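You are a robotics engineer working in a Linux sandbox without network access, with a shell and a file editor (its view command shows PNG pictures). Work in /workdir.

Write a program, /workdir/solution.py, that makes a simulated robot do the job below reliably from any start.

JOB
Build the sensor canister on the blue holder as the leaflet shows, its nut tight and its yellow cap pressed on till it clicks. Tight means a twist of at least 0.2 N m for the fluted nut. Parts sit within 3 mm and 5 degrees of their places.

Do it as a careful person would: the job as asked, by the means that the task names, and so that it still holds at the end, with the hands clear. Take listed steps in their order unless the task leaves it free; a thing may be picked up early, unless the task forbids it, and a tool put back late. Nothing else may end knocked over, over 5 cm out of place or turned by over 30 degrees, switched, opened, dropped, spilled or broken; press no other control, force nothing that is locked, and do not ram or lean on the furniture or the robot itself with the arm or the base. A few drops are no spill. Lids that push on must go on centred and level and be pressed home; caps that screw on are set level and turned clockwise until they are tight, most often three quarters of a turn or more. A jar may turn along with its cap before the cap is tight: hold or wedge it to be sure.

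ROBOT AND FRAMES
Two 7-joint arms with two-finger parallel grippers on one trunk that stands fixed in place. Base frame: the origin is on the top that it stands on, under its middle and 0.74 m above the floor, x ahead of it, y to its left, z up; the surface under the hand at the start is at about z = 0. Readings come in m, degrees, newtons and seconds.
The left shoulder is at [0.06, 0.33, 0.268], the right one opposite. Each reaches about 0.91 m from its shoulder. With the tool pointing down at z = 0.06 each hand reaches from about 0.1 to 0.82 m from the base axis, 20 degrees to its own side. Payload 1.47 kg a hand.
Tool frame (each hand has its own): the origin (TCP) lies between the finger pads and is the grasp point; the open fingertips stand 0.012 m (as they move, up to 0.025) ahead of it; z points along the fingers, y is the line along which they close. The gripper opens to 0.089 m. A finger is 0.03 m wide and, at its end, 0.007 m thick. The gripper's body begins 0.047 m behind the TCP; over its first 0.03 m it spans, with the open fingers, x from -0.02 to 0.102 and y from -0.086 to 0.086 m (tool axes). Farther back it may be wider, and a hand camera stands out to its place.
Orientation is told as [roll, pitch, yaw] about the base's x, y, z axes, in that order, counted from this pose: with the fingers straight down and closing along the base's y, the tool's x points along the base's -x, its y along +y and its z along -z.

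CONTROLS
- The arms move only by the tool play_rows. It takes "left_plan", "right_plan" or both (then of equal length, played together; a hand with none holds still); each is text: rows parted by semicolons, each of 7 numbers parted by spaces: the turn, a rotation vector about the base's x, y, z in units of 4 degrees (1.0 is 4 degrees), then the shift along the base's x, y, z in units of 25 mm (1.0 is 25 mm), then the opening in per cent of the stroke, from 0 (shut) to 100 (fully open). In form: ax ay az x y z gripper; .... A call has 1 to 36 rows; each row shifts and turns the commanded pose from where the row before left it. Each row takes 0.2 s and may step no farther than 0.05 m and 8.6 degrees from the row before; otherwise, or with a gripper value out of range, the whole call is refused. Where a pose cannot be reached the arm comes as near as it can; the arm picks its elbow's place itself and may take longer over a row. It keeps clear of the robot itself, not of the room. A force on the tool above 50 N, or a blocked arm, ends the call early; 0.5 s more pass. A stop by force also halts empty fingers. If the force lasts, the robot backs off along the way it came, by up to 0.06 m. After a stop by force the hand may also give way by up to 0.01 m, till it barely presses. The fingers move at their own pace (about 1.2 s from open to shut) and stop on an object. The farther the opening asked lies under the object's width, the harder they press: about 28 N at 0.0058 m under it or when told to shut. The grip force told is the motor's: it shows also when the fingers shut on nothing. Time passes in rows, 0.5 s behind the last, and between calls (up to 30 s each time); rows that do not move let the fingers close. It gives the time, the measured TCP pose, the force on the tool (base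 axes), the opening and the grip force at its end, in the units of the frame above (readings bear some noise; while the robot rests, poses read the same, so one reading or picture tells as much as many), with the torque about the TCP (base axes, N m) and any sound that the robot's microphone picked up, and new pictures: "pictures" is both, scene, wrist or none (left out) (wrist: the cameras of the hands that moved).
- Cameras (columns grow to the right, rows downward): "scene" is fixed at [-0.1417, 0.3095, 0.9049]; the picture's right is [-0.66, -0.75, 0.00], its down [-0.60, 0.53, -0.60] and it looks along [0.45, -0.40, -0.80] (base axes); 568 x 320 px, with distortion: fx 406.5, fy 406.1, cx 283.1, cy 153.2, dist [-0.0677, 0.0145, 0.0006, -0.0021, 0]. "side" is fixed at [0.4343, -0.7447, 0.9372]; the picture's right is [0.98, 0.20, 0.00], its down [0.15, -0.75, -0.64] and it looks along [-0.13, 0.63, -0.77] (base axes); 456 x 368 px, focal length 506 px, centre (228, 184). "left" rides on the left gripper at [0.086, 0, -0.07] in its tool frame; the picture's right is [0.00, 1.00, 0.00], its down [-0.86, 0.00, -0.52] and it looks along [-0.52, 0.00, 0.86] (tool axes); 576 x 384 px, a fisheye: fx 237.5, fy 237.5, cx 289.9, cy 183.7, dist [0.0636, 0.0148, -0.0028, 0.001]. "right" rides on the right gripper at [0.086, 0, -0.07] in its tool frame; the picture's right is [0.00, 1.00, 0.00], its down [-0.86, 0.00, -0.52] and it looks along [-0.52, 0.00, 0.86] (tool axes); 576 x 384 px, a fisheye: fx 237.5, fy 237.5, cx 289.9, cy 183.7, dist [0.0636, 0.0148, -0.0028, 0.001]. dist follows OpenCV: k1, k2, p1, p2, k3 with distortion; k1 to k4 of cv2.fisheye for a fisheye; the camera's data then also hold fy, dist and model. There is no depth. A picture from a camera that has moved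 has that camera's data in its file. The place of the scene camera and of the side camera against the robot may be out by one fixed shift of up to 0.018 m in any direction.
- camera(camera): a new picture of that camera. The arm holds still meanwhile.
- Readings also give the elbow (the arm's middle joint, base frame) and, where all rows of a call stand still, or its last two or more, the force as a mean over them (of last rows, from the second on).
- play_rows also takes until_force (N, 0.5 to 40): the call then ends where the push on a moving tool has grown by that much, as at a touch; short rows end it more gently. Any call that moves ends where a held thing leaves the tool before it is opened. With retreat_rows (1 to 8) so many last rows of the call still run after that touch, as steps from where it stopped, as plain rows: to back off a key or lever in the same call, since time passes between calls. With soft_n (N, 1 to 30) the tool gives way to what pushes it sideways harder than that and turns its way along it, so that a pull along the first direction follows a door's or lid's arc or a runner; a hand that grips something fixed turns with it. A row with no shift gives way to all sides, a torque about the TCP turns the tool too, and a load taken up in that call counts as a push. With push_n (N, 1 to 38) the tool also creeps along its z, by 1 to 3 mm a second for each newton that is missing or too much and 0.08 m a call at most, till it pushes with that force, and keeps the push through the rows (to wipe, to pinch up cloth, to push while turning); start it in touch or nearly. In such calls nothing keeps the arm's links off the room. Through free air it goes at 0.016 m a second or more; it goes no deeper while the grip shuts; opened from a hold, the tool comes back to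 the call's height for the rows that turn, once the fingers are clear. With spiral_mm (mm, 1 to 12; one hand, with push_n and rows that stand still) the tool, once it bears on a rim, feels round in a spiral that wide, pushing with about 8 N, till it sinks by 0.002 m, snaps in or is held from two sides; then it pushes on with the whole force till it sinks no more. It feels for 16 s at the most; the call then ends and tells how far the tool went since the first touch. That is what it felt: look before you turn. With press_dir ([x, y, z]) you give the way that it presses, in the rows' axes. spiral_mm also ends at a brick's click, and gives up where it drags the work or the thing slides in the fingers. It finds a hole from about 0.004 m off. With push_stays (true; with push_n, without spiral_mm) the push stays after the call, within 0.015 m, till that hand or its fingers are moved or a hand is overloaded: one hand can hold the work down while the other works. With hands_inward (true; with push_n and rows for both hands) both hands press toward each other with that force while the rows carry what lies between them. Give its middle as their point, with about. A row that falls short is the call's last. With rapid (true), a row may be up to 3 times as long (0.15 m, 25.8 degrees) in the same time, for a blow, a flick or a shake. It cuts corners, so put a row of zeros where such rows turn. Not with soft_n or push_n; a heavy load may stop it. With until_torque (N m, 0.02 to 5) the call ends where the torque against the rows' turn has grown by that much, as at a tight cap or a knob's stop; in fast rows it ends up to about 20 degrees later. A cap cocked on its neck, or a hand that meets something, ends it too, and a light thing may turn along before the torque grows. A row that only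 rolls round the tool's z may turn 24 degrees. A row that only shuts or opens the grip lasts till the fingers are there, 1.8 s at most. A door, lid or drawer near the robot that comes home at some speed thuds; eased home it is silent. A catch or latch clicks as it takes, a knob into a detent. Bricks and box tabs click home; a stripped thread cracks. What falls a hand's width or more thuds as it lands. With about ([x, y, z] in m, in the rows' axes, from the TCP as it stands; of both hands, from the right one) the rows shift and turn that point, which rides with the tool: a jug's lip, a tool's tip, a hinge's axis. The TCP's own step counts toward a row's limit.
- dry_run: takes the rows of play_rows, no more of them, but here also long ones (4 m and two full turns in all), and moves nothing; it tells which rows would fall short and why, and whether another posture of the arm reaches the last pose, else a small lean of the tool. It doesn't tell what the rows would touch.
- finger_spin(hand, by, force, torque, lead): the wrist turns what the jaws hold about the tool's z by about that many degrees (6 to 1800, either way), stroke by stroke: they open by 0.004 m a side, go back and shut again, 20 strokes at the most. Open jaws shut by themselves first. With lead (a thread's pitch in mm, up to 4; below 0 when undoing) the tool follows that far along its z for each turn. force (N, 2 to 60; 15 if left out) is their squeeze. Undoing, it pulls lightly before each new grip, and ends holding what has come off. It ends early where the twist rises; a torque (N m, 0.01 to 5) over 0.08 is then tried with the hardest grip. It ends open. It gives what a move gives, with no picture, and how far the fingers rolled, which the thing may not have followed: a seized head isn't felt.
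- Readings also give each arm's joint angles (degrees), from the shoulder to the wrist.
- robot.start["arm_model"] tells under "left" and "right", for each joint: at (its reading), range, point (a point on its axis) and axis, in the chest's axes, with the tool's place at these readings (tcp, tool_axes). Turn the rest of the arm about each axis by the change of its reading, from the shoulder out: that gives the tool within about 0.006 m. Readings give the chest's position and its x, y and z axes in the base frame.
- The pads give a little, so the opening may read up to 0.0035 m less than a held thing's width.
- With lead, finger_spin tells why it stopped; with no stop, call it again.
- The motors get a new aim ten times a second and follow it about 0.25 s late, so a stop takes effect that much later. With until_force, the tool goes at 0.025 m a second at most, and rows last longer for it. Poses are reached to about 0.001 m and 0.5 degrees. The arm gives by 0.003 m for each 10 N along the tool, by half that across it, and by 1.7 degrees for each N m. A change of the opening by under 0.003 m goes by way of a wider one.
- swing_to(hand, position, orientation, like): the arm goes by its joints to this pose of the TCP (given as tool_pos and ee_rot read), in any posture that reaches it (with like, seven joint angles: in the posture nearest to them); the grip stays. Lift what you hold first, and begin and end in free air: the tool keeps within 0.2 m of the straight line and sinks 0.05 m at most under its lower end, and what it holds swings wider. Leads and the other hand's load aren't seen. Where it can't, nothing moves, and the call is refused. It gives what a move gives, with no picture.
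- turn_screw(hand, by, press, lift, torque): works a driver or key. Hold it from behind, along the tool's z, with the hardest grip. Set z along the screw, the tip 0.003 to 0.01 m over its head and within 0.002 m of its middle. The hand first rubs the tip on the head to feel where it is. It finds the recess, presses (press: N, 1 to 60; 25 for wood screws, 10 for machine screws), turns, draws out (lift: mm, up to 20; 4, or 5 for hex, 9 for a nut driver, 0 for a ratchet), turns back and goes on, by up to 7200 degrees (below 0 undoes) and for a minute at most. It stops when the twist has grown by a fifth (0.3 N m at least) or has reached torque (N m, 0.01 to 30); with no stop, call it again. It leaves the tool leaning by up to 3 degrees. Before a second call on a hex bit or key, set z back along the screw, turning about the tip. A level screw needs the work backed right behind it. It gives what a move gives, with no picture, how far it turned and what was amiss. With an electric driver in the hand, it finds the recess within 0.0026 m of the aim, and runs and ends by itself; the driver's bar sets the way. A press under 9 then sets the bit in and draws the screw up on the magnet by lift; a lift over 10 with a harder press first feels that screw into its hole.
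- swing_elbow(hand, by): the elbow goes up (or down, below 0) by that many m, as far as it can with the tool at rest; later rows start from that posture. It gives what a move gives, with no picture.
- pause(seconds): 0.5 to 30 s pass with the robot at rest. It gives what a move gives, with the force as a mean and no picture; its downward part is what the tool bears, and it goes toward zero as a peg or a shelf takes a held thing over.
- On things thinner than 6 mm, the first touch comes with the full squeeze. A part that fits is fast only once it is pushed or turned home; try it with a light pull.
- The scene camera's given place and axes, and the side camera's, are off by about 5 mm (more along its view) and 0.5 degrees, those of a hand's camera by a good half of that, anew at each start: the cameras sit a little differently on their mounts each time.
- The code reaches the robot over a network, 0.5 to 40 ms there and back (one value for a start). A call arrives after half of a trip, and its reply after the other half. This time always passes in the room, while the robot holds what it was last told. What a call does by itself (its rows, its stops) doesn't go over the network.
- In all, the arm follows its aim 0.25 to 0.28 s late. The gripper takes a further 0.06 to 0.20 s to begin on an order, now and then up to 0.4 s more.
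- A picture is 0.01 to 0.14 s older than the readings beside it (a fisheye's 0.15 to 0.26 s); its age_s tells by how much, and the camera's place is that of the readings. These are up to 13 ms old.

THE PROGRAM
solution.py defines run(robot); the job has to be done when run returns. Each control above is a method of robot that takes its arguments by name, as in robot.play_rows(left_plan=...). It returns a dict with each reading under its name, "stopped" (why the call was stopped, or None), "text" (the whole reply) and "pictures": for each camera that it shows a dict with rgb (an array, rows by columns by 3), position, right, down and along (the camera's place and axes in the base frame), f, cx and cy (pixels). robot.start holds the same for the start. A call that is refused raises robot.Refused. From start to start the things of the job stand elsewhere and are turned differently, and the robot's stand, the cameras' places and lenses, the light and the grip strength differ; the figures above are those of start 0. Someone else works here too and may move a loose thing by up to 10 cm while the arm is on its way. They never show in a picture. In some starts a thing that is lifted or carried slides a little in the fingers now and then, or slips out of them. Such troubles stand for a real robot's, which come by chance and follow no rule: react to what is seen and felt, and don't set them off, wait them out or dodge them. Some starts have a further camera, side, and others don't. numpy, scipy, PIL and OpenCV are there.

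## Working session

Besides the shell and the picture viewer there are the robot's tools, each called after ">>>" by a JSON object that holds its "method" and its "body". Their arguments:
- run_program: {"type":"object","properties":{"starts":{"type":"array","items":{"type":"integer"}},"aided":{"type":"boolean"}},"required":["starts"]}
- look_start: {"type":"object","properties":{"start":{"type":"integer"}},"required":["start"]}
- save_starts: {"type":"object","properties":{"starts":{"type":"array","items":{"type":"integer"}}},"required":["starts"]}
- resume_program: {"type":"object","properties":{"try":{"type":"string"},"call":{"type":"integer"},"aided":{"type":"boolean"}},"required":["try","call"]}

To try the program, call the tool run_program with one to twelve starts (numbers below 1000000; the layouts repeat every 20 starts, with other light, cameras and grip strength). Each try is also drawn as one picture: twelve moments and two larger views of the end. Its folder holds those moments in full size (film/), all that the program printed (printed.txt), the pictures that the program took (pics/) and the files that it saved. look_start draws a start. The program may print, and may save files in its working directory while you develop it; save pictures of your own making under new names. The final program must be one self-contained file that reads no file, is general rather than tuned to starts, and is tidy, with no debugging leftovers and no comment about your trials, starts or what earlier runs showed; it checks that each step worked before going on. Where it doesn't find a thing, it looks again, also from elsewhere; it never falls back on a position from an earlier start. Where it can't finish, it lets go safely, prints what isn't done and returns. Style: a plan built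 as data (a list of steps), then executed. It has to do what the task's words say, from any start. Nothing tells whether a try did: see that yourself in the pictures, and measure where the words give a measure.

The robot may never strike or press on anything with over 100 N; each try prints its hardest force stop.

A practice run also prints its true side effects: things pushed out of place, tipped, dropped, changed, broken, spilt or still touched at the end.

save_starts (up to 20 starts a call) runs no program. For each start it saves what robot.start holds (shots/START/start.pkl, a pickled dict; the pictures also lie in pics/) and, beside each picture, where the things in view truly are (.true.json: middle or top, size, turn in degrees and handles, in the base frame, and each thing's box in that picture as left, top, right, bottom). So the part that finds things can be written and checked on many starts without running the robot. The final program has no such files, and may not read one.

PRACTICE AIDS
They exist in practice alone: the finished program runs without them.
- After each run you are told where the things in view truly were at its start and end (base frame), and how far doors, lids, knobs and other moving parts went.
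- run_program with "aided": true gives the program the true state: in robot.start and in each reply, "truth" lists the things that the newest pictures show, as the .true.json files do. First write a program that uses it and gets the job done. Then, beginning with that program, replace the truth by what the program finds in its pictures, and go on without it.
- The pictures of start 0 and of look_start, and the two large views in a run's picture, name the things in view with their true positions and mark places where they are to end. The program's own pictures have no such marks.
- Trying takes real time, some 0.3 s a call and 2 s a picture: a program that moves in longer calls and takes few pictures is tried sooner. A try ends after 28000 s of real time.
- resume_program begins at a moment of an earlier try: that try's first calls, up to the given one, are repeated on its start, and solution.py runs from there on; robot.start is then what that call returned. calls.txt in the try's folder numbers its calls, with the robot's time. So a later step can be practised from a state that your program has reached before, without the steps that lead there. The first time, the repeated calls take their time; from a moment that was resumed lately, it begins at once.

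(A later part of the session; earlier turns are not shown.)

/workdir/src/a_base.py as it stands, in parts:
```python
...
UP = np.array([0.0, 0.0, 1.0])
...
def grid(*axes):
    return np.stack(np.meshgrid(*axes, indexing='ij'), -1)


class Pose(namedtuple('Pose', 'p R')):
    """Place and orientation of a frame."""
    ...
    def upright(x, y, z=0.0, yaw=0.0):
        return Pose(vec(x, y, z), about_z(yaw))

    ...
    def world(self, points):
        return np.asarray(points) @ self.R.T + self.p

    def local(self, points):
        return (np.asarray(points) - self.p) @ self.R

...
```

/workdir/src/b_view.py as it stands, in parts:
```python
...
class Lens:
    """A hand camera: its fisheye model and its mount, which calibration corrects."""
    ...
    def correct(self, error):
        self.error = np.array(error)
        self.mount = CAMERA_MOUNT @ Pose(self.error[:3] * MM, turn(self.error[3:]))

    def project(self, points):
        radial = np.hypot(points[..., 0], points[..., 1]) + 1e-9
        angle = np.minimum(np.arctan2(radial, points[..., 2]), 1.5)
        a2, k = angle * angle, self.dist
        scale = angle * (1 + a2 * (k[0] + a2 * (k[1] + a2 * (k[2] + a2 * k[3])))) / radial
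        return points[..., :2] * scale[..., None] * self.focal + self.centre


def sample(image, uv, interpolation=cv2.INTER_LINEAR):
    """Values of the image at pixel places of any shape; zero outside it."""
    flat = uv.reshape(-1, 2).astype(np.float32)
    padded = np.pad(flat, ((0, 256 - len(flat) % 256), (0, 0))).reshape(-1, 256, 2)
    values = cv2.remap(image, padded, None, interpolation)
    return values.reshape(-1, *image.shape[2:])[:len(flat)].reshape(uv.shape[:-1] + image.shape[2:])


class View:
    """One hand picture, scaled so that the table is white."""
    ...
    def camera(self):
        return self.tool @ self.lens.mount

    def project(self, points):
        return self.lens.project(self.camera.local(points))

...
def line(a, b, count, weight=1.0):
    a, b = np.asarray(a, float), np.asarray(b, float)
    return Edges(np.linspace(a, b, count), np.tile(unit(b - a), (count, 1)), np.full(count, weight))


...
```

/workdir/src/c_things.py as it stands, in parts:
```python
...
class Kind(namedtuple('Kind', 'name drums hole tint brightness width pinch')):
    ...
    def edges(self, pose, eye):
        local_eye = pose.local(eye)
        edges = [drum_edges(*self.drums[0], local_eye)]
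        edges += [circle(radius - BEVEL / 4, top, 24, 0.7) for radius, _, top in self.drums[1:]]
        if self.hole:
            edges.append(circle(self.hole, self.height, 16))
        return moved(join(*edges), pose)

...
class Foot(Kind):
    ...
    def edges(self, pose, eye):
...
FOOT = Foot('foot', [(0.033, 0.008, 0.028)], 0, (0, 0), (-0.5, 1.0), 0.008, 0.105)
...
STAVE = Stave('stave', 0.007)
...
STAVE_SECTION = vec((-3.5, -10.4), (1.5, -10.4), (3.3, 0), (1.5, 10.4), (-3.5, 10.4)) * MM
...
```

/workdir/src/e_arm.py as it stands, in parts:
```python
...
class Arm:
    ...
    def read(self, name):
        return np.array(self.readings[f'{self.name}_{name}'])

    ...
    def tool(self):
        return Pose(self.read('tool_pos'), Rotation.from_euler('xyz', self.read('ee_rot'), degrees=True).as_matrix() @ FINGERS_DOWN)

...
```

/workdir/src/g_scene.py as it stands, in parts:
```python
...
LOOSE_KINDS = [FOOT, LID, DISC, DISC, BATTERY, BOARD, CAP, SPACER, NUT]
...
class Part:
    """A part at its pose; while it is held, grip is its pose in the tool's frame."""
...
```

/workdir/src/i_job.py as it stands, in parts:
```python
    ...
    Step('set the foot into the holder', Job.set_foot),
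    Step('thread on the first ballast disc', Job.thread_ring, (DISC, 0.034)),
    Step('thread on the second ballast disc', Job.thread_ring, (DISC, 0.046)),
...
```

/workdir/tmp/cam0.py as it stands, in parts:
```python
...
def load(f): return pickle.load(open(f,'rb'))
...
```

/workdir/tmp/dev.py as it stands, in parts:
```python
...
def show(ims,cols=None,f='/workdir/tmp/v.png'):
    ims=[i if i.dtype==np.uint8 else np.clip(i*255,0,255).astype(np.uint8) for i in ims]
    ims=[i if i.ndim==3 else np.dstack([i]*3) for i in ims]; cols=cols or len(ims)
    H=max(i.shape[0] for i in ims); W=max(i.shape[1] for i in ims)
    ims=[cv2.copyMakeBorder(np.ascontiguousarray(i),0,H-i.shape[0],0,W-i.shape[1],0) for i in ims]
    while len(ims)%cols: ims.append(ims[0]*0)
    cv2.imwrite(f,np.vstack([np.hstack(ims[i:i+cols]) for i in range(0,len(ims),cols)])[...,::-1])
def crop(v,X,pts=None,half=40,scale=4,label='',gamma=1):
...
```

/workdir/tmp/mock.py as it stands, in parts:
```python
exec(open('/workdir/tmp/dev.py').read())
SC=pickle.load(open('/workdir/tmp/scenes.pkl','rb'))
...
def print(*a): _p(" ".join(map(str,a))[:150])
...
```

```bash
cd /workdir; for n in 0 1 2 3 9 13 18; do echo -n "$n: "; grep -h held runs/015_start$n/log.txt | grep truth-| awk '{printf "%s(%s %s %s t%s) ", substr($3,1,4),$7,$8,$9,$11}'; echo; done; grep -h mounts runs/015_start*/log.txt | cut -c1-140; tail -22 runs/015_start1/log.txt | cut -c1-250; tail -8 runs/015_start3/log.txt | cut -c1-250
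```

```text
0: foot(-0.0 0.3 -0.4 t0) disc(0.2 0.1 0.1 t0) disc(-0.1 0.5 -0.2 t0) spac(0.7 0.6 -0.4 t0) batt(0.2 -0.4 0.0 t0) boar(-0.3 0.1 0.1 t0) 
1: foot(-0.1 0.0 -0.2 t0) disc(0.4 -0.2 -0.2 t0) disc(-0.1 0.0 -0.4 t0) spac(-0.5 -0.2 0.1 t0) batt(-0.3 0.2 -0.2 t0) boar(0.1 0.4 0.0 t0) stav(0.2 -0.7 -0.2 t0) stav(-0.2 -0.2 -0.1 t1) 
2: foot(0.0 -0.1 0.2 t0) disc(0.3 0.3 0.3 t0) disc(0.6 0.1 -0.1 t0) spac(0.1 -0.4 0.3 t0) 
3: foot(-0.6 -0.5 -0.4 t0) disc(-0.8 0.0 0.4 t0) disc(0.2 -0.5 0.0 t0) spac(0.2 0.2 0.4 t0) batt(-0.7 0.4 0.2 t0) boar(0.2 0.2 -0.2 t0) stav(0.0 0.6 -0.1 t1) stav(0.3 0.7 0.1 t1) 
9: foot(-0.2 -0.1 -0.6 t0) disc(-0.9 0.5 -0.6 t0) disc(-0.2 -0.1 0.3 t0) spac(-0.1 0.3 -0.2 t0) batt(-0.5 -0.3 -0.1 t0) boar(-0.4 0.4 -0.2 t0) 
13: foot(-0.1 -0.0 0.2 t0) disc(-0.1 -0.1 -0.2 t0) disc(-0.1 0.1 -0.1 t0) 
18: foot(0.0 0.4 -0.3 t0) disc(0.7 -0.1 0.4 t0) 
   mounts 2.53 -1.19 -2.17 -0.08 0.25 0.08 | 2.13 -4.42 -4.11 -0.04 0.36 0.36 | holder ('357.1 -49.9 0.0', np.float64(0.11)) [('stave', '391
   mounts -0.86 1.17 -1.04 -0.28 0.00 -0.09 | -1.87 -1.19 -2.73 -0.04 0.18 0.10 | holder ('356.9 -0.3 0.0', np.float64(-0.09)) [('stave', '3
   mounts -0.23 -0.14 -1.34 -0.10 -0.17 -0.01 | 0.26 3.47 2.08 -0.37 -0.15 -0.15 | holder ('257.1 -100.2 0.0', np.float64(-0.02)) [('stave',
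   mounts 1.80 2.53 1.14 0.03 0.24 -0.03 | -0.81 -0.04 -3.37 0.13 0.21 0.20 | holder ('358.5 -136.2 0.0', np.float64(45.02)) [('stave', '567
   mounts 1.49 -2.95 -1.91 -0.14 -0.02 0.20 | -0.20 -1.43 -1.56 -0.26 -0.09 0.05 | holder ('306.8 -100.2 0.0', np.float64(0.36)) [('stave', 
   mounts -0.82 -2.03 -3.06 -0.17 0.29 0.18 | -2.32 2.41 -3.95 0.08 0.05 0.22 | holder ('356.9 -50.2 0.0', np.float64(-0.0)) [('stave', '391
   mounts -2.42 3.13 1.73 -0.09 0.04 0.10 | 2.69 3.40 3.29 -0.12 -0.04 -0.09 | holder ('429.3 -207.2 0.0', np.float64(44.91)) [('stave', '63
   mounts -1.58 1.20 -1.16 0.19 0.26 0.02 | 1.85 -1.14 -1.03 -0.17 -0.19 0.14 | holder ('306.8 -100.2 0.0', np.float64(0.04)) [('stave', '34
   held logger board truth-belief (tool axes) 0.1 0.4 0.0 tilt 0 yaw 27.0 0.1
#124 t244.1 w637 r thread_ring/feel p 357.5 0.1 119.9 err 0.3 -0.0 -0.1 | -0.2 0.1 0.1 F -0.1 0.3 0.4 Tz 0.00 gap 23.7 J 47 4 1 131 -0 45 81
#125 t245.2 w643 r thread_ring/leave/release/set_fingers p 357.4 0.0 119.9 err 0.2 -0.1 -0.1 | -0.2 0.1 0.1 F -0.8 0.5 0.0 Tz 0.01 gap 33.9 J 47 4 1 131 -0 45 81
#126 t246.6 w646 r thread_ring/leave/move p 357.7 -0.2 220.2 err 0.5 -0.3 0.2 | -0.2 0.1 0.1 F 0.5 -0.2 0.3 Tz 0.03 gap 33.9 J 46 -4 2 123 0 62 80
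#127 t247.3 w651 r thread_ring/leave p 357.9 0.1 220.4 err 0.7 -0.0 0.4 | -0.2 0.1 0.1 F -0.2 -0.1 -0.2 Tz -0.05 gap 33.9 J 46 -4 2 123 0 62 80
== set stave 1, pads outward cpu 39
#128 t248.6 w654 r set_stave/approach p 357.9 0.1 220.3 err 0.7 -0.0 0.3 | -0.2 0.1 0.1 F -0.3 0.1 -0.5 Tz 0.00 gap 18.4 J 46 -4 2 123 0 62 80
#129 t250.2 w659 r set_stave/approach/follow/swing p 451.1 -154.5 220.2 err -0.4 -0.3 0.2 | 0.1 0.3 -0.3 F -0.2 -0.3 -0.5 Tz -0.01 gap 18.4 J 12 -11 -0 135 36 56 81
#130 t250.9 w664 r set_stave p 451.0 -154.1 220.1 err -0.5 0.1 0.1 | -0.1 0.3 -0.1 F 0.4 -0.4 -0.2 Tz -0.01 gap 18.4 J 12 -11 -0 135 36 56 81
#131 t252.3 w667 r set_stave/move p 451.0 -154.6 143.4 err -0.5 -0.4 -0.8 | 0.1 0.1 0.0 F -0.3 0.2 -0.4 Tz 0.02 gap 18.4 J 13 -3 0 140 43 46 71
#132 t253.0 w672 r set_stave p 451.1 -154.8 143.8 err -0.4 -0.6 -0.4 | -0.0 0.1 0.0 F -0.1 0.1 0.2 Tz -0.03 gap 18.4 J 13 -4 0 140 43 45 71
#133 t254.6 w675 r set_stave/take/feel p 450.9 -154.7 118.8 err -0.6 -0.5 -0.4 | 0.1 0.1 0.0 F -1.0 0.3 0.1 Tz 0.00 gap 18.4 J 13 -0 0 140 46 42 68
#134 t256.0 w678 r set_stave/take/set_fingers p 451.4 -154.5 119.4 err -0.1 -0.3 0.2 | 0.1 0.1 0.0 F 0.3 0.2 0.2 Tz 0.02 gap 6.6 J 13 -0 0 140 46 42 68
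#135 t257.6 w684 r set_stave/approach/follow/move p 450.8 -154.3 220.5 err -0.7 -0.1 0.5 | -0.0 0.1 0.0 F -0.3 0.2 -0.3 Tz 0.03 gap 6.6 J 11 -11 0 135 36 56 81
#136 t259.1 w689 r set_stave/approach/follow/swing p 348.5 -24.1 250.2 err -0.3 0.1 0.2 | -0.1 0.3 -0.1 F 0.3 -0.3 0.6 Tz -0.02 gap 6.6 J 23 0 10 115 26 82 54
#137 t259.8 w694 r set_stave p 348.7 -24.4 250.3 err -0.1 -0.2 0.3 | -0.1 0.3 -0.2 F 0.4 0.9 1.3 Tz 0.00 gap 6.6 J 23 -0 10 115 26 82 54
   held force stave truth-belief (tool axes) 0.2 -0.7 -0.2 tilt 0 yaw -29.0 -119.3
#138 t261.6 w699 r set_stave/move p 348.7 -24.0 159.4 err -0.1 0.2 0.0 | 0.0 -0.1 -0.2 F 0.3 -0.5 -0.1 Tz 0.00 gap 6.6 J 23 6 10 124 28 68 48
#139 t262.4 w704 r set_stave p 348.8 -24.3 159.2 err 0.0 -0.1 -0.2 | 0.0 -0.1 -0.2 F -0.1 -0.5 -0.5 Tz 0.00 gap 6.6 J 23 6 10 124 28 68 48
   held force stave truth-belief (tool axes) -0.2 -0.2 -0.1 tilt 1 yaw -29.0 -119.2
#140 t265.0 w716 r set_stave/feel_in/feel p 349.1 -24.2 147.5 err 0.3 -0.0 18.1 | 0.0 -0.1 -0.2 F -0.2 0.0 -0.4 Tz 0.02 gap 7.2 J 23 7 10 124 28 66 48 stopped in row 10 (right hand): the force on the tool changed by as much as was asked; the commande
!! Trouble('the stave does not go into its slot')
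#120 t233.1 w603 l set_stave/approach/follow/swing p 347.9 -26.0 330.9 err 0.2 0.1 0.9 | -0.1 -0.2 -0.0 F 0.5 -0.5 0.1 Tz 0.01 gap 7.1 J 34 2 3 100 27 90 64
#121 t233.8 w607 l set_stave p 348.0 -26.3 330.2 err 0.3 -0.2 0.2 | -0.0 -0.1 -0.1 F -0.4 -0.1 -0.1 Tz 0.02 gap 7.1 J 34 3 3 100 27 90 64
   held force stave truth-belief (tool axes) 0.0 0.6 -0.1 tilt 1 yaw -149.0 120.2
#122 t236.6 w618 l set_stave/move p 346.6 -25.1 156.4 err -1.1 1.0 -1.9 | -0.0 -0.1 -0.1 F -0.7 0.3 -0.9 Tz -0.02 gap 7.1 J 34 10 5 119 30 66 53
#123 t237.3 w624 l set_stave p 346.8 -25.2 156.6 err -0.9 0.9 -1.7 | -0.0 -0.1 -0.1 F -0.4 0.7 1.2 Tz 0.00 gap 7.1 J 34 10 5 119 30 66 53
   held force stave truth-belief (tool axes) 0.3 0.7 0.1 tilt 1 yaw -149.0 120.2
#124 t239.7 w636 l set_stave/feel_in/feel p 347.0 -25.7 146.2 err -0.7 0.4 17.9 | 0.1 -0.0 -0.1 F -0.3 0.6 0.3 Tz 0.00 gap 7.2 J 34 11 5 119 30 64 53 stopped in row 9 (left hand): the force on the tool changed by as much as was asked; the commanded p
!! Trouble('the stave does not go into its slot')
```

```bash
cd /workdir; for n in 0 9 5 18; do echo "--- $n"; grep -B3 -m1 -A1 REFUSED runs/015_start$n/log.txt | cut -c1-250; grep '^#.* [lr] ' runs/015_start$n/log.txt | awk '{a[$4]=$0} END{print a["l"]; print a["r"]}' | cut -c1-220; done; grep -h likeness runs/015_start*/log.txt | awk '{print $NF}' | tr '\n' ' '
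```

```text
--- 0
#112 t213.4 w566 l set_stave/take/feel p 451.0 -196.2 118.9 err -0.5 -0.4 -0.3 | 0.0 0.1 -0.3 F 0.1 -0.5 0.0 Tz 0.01 gap 17.8 J 47 30 4 102 37 29 110
#113 t214.5 w571 l set_stave/take/set_fingers p 451.0 -196.3 118.9 err -0.5 -0.5 -0.3 | 0.0 0.1 -0.3 F 0.3 0.1 -0.5 Tz -0.02 gap 7.0 J 47 30 4 102 37 29 110
#114 t216.2 w578 l set_stave/approach/follow/move p 450.2 -195.3 220.1 err -1.3 0.5 0.1 | 0.0 0.0 -0.1 F -0.2 0.8 -0.5 Tz 0.03 gap 7.2 J 49 22 0 99 30 40 119
REFUSED set_stave/approach/follow/swing it found no way there; nothing moved
#115 t216.2 w579 l set_stave/approach/follow/swing p 450.2 -195.3 220.1 err 109.2 -124.9 0.1 | 0.0 -0.1 -60.0 F -0.2 0.8 -0.5 Tz 0.03 gap 7.2 J 49 22 0 99 30 40 119
#115 t216.2 w579 l set_stave/approach/follow/swing p 450.2 -195.3 220.1 err 109.2 -124.9 0.1 | 0.0 -0.1 -60.0 F -0.2 0.8 -0.5 Tz 0.03 gap 7.2 J 49 22 0 99 30 40 119
#17 t45.0 w106 r survey/approach/make_way/follow/swing p 293.4 -465.2 300.0 err -0.5 -0.3 0.0 | 0.2 -0.2 0.0 F -0.6 0.0 -0.9 Tz 0.00 gap 88.7 J -30 -42 0 140 0 81 -0
--- 9
#112 t218.0 w560 l set_stave/take/feel p 401.5 -245.2 119.0 err -0.2 0.7 -0.2 | 0.0 -0.0 0.1 F -0.1 -0.9 0.3 Tz -0.04 gap 17.7 J 55 32 3 101 35 26 118
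#113 t219.5 w567 l set_stave/take/set_fingers p 401.5 -245.2 119.0 err -0.2 0.7 -0.2 | 0.0 -0.0 0.1 F 0.5 0.2 -1.2 Tz 0.02 gap 7.2 J 55 32 3 101 35 26 118
#114 t221.4 w574 l set_stave/approach/follow/move p 401.3 -245.7 221.2 err -0.4 0.2 1.2 | 0.0 -0.0 0.1 F -0.1 0.1 -0.1 Tz -0.02 gap 7.2 J 57 23 -2 97 28 38 127
REFUSED set_stave/approach/follow/swing it found no way there; nothing moved
#115 t221.4 w575 l set_stave/approach/follow/swing p 401.3 -245.7 221.2 err 111.7 -125.9 -28.8 | -0.0 0.0 -59.8 F -0.1 0.1 -0.1 Tz -0.02 gap 7.2 J 57 23 -2 97 28 38 127
#115 t221.4 w575 l set_stave/approach/follow/swing p 401.3 -245.7 221.2 err 111.7 -125.9 -28.8 | -0.0 0.0 -59.8 F -0.1 0.1 -0.1 Tz -0.02 gap 7.2 J 57 23 -2 97 28 38 127
#17 t45.2 w102 r survey/approach/make_way/follow/swing p 293.5 -465.3 300.0 err -0.2 -0.4 0.0 | 0.3 0.1 0.2 F -0.3 -1.4 0.2 Tz -0.01 gap 89.1 J -30 -42 0 140 0 82 -0
--- 5
== set the foot into the holder cpu 24
#22 t61.8 w142 l set_foot/fetch/approach p 485.0 -141.8 230.0 err -0.4 -0.3 0.0 | -0.1 0.1 0.0 F -0.1 0.1 -0.1 Tz -0.03 gap 22.3 J 45 34 4 70 -2 76 -81
#23 t64.3 w146 r set_foot/fetch/approach/make_way/follow/swing p 388.2 -418.8 300.5 err -0.2 -0.7 0.5 | 0.1 0.1 -0.0 F -0.4 -0.2 -0.7 Tz -0.01 gap 88.7 J -15 -27 0 131 0 76 -0
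REFUSED set_foot/fetch/approach/follow/swing it found no way there; nothing moved
#24 t64.3 w147 l set_foot/fetch/approach/follow/swing p 485.0 -141.8 230.0 err 374.3 58.6 10.0 | -0.1 -0.1 -160.4 F 0.7 0.1 1.2 Tz -0.02 gap 22.3 J 45 34 4 70 -2 76 -81
#26 t64.3 w149 l set_foot/fetch/approach/follow/swing p 485.0 -141.8 230.0 err 374.3 58.6 10.0 | -0.1 -0.1 -160.4 F 0.7 0.1 1.2 Tz -0.02 gap 22.3 J 45 34 4 70 -2 76 -81
#23 t64.3 w146 r set_foot/fetch/approach/make_way/follow/swing p 388.2 -418.8 300.5 err -0.2 -0.7 0.5 | 0.1 0.1 -0.0 F -0.4 -0.2 -0.7 Tz -0.01 gap 88.7 J -15 -27 0 131 0 76 -0
--- 18
#49 t113.5 w256 l thread_ring/leave/move p 357.8 -136.0 220.7 err -0.6 0.4 0.7 | -0.1 -0.1 -0.1 F -0.1 0.3 -0.9 Tz -0.03 gap 46.1 J 54 16 4 98 -1 66 -122
#50 t114.3 w260 l thread_ring/leave p 358.1 -136.4 220.0 err -0.3 0.0 0.0 | -0.0 -0.0 -0.0 F 0.2 0.1 -0.8 Tz -0.02 gap 46.1 J 54 16 4 98 -1 66 -122
== thread on the second ballast disc cpu 27
REFUSED thread_ring/bring_over_rod/fetch/approach/follow/swing it found no way there; nothing moved
#51 t114.3 w262 l thread_ring/bring_over_rod/fetch/approach/follow/swing p 358.1 -136.4 220.0 err 279.1 73.2 -0.0 | 31.1 8.2 147.3 F 0.2 0.1 -0.8 Tz -0.02 gap 46.1 J 54 16 4 98 -1 66 -122
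#53 t114.3 w267 l thread_ring/bring_over_rod/fetch/approach/follow/swing p 358.1 -136.4 220.0 err 279.1 73.2 -0.0 | 31.1 8.2 147.3 F 0.2 0.1 -0.8 Tz -0.02 gap 46.1 J 54 16 4 98 -1 66 -122
#17 t45.5 w108 r survey/approach/make_way/follow/swing p 354.0 -499.6 299.9 err -0.5 0.3 -0.1 | -0.0 0.1 -0.2 F 0.0 -1.1 0.2 Tz -0.01 gap 88.8 J -29 -27 -1 131 -0 76 1
0.79 0.81 0.81 0.82 0.81 0.82 0.67 0.82 0.81 0.86 0.83 0.78 0.76 0.82 0.86 0.82 0.86 0.83 0.52 0.82 0.83 0.84 0.82 0.78 0.82 0.82 0.82 0.83 0.84 0.84 0.0 0.85 0.0 0.83 0.0 0.84 0.0 0.83 0.0 0.84 0.0 0.85 0.0 0.85 0.0 0.85 0.0 0.84 0.0 0.85 -0.0 0.83 0.0 0.79 0.83 0.83 0.74 0.82 0.82 0.81 0.87 0.81 0.84 0.83 0.69 0.75 0.82 0.79 0.81 0.0 0.8 0.81 0.83 0.77 0.83 0.84 0.86 0.82 0.81 0.84 0.86 0.8 0.81 0.84 0.72 0.83 0.81 0.87 0.79 
```

```bash
cd /workdir; cat >> tmp/dev.py <<'EOF'
KN={k.name:k for k in LOOSE_KINDS+[STAVE]}
def lv(run,k,lens=None):
    d=pickle.load(open(glob.glob(f'/workdir/runs/{run}/v{k:03d}.pkl')[0],'rb')); rgb=cv2.imdecode(d['rgb'],1)
    if lens is None: lens=Lens(d['lens']); lens.correct(d['error'])
    v=View(lens,rgb,Pose(*d['tool']),d['gap']); v.rgb=rgb; v.d=d; v.T=d['truth']
    v.built=[Part(KN[k],Pose(*p[:2])) for k,p in d['built']]; v.loose=[Part(KN[k],Pose(*p[:2])) for k,p in d['loose']]
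    v.holder=d['holder'] and Pose(*d['holder']); v.rack=d['rack'] and Pose(*d['rack'])
    v.kind,v.grip=(KN[d['load'][0]],Pose(*d['load'][1])) if d['load'] else (None,None)
    v.held=v.grip and v.tool@v.grip
    return v
def idx(run,where='',step=''):
    out=[]
    for l in open(f'/workdir/runs/{run}/log.txt'):
        if l.startswith('=='): st=l
        if l.startswith('#'):
            k=int(l.split()[0][1:]); w=l.split()[4]
            if os.path.exists(f'/workdir/runs/{run}/v{k:03d}.pkl') and w.endswith(where) and step in st and k not in out: out.append(k)
    return out
EOF
cat > tmp/t.py <<'EOF'
exec(open('/workdir/tmp/dev.py').read())
ims=[]
for run,k in (('015_start1',139),('015_start3',123)):
    v=lv(run,k); f=v.built[0].pose; print(f.p*1000,f.yaw,[(t['centre'],t['yaw']) for t in v.T if 'foot' in t['name']], v.held.p*1000)
    pts=np.vstack([v.held.world(np.c_[STAVE_SECTION,np.full(5,z)]) for z in (0,0.025,0.05,0.075,0.1)]+[FOOT.edges(f,v.camera.p).points])
    ims+=[crop(v,v.held.p,None,35,7,gamma=1.5),crop(v,v.held.p,pts,35,7,gamma=1.5),crop(v,v.held.p+UP*0.065,pts,110,490/220,gamma=1.5)]
show(ims,3)
EOF
python tmp/t.py
```

```text
[357.2    0.09   6.  ] 0.9124227909885632 [([0.357, 0.0, 0.085], -148.0)] [345.12 -22.24  43.79]
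[357.03 -50.38   6.  ] 0.2736845198808184 [([0.357, -0.05, 0.085], 151.0)] [343.55 -27.49  42.29]
```

View /workdir/tmp/v.png

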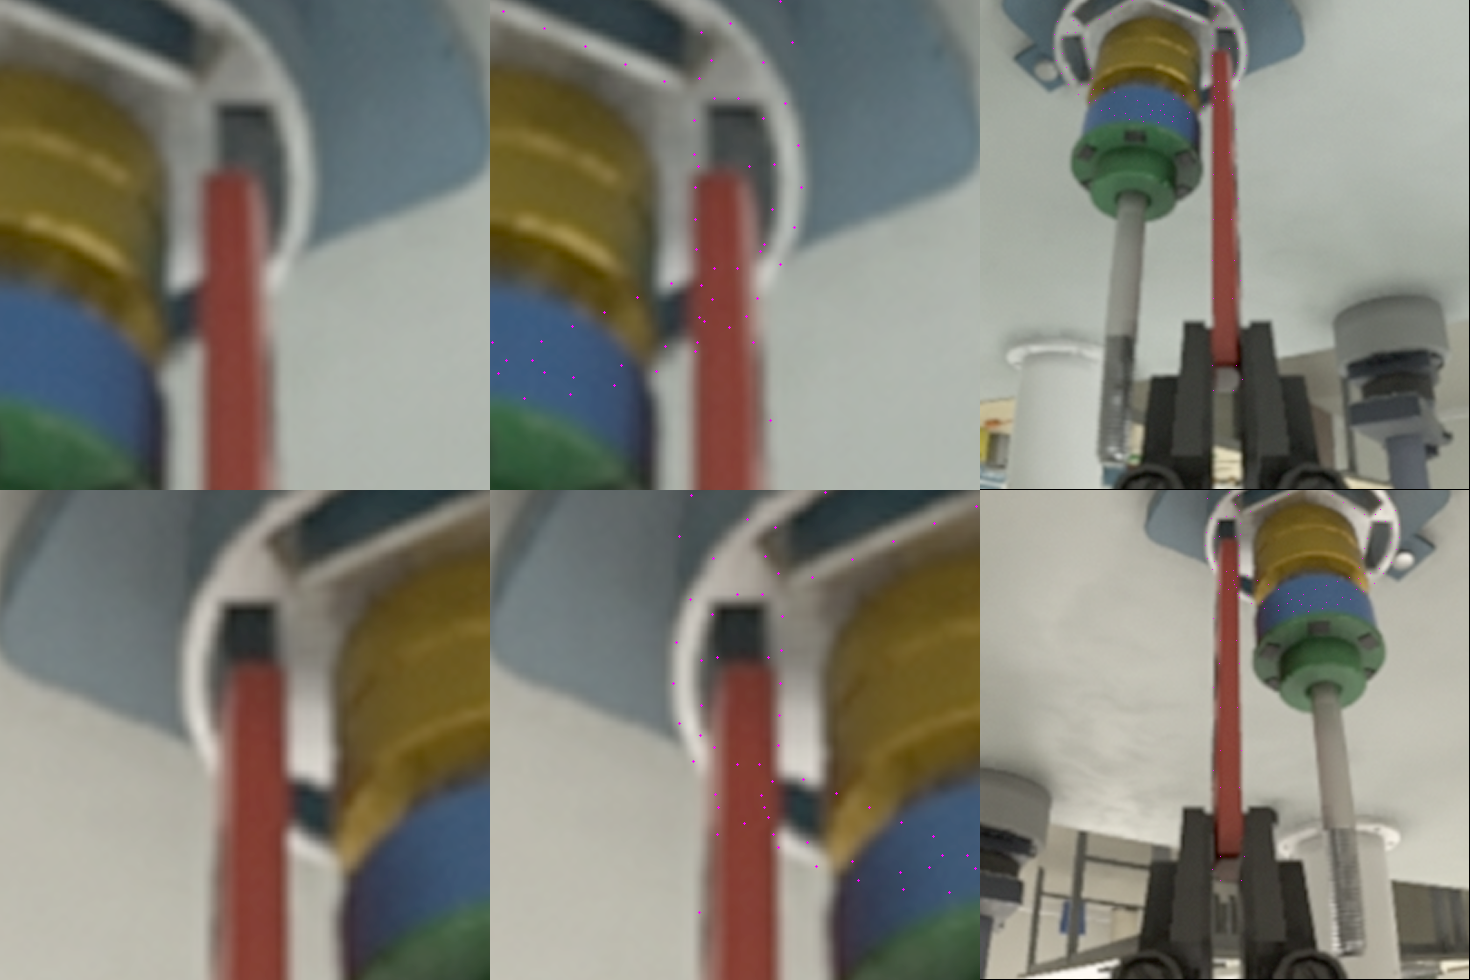

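```bash
cd /workdir; cat > tmp/t.py <<'EOF'
exec(open('/workdir/tmp/dev.py').read())
ims=[]
for run in ('015_start1','015_start3','015_start0','015_start9'):
    k=idx(run,'set_foot/leave')[0]; v=lv(run,k); f=lv(run,idx(run,'sight' if 0 else 'fetch','first ballast')[0]).built[0].pose
    P=f.world(grid(np.arange(-0.04,0.04,0.0002),np.arange(-0.04,0.04,0.0002),[0.028])[:,:,0])
    im=sample(v.rgb,v.project(P),cv2.INTER_CUBIC).copy()
    for p in FOOT.edges(Pose.upright(0,0),f.local(v.camera.p)).points: im[int(round((p[0]+0.04)/0.0002)),int(round((p[1]+0.04)/0.0002))]=(255,0,0)
    c=f.local(v.camera.p); cv2.line(im,(200,200),(int(200+c[1]*500),int(200+c[0]*500)),(255,255,0))
    ims.append(im)
for run,k in (('015_start1',139),('015_start3',123),('015_start1',137),('015_start3',121)):
    v=lv(run,k); f=v.built[0].pose
    P=f.world(grid(np.arange(-0.04,0.04,0.0002),np.arange(-0.04,0.04,0.0002),[0.028])[:,:,0])
    im=sample(v.rgb,v.project(P),cv2.INTER_CUBIC).copy()
    for p in FOOT.edges(Pose.upright(0,0),f.local(v.camera.p)).points: im[int(round((p[0]+0.04)/0.0002)),int(round((p[1]+0.04)/0.0002))]=(255,0,0)
    c=f.local(v.camera.p); cv2.line(im,(200,200),(int(200+c[1]*500),int(200+c[0]*500)),(255,255,0))
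    ims.append(im)
show(ims,4)
EOF
python tmp/t.py
```

```text
(no output)
```

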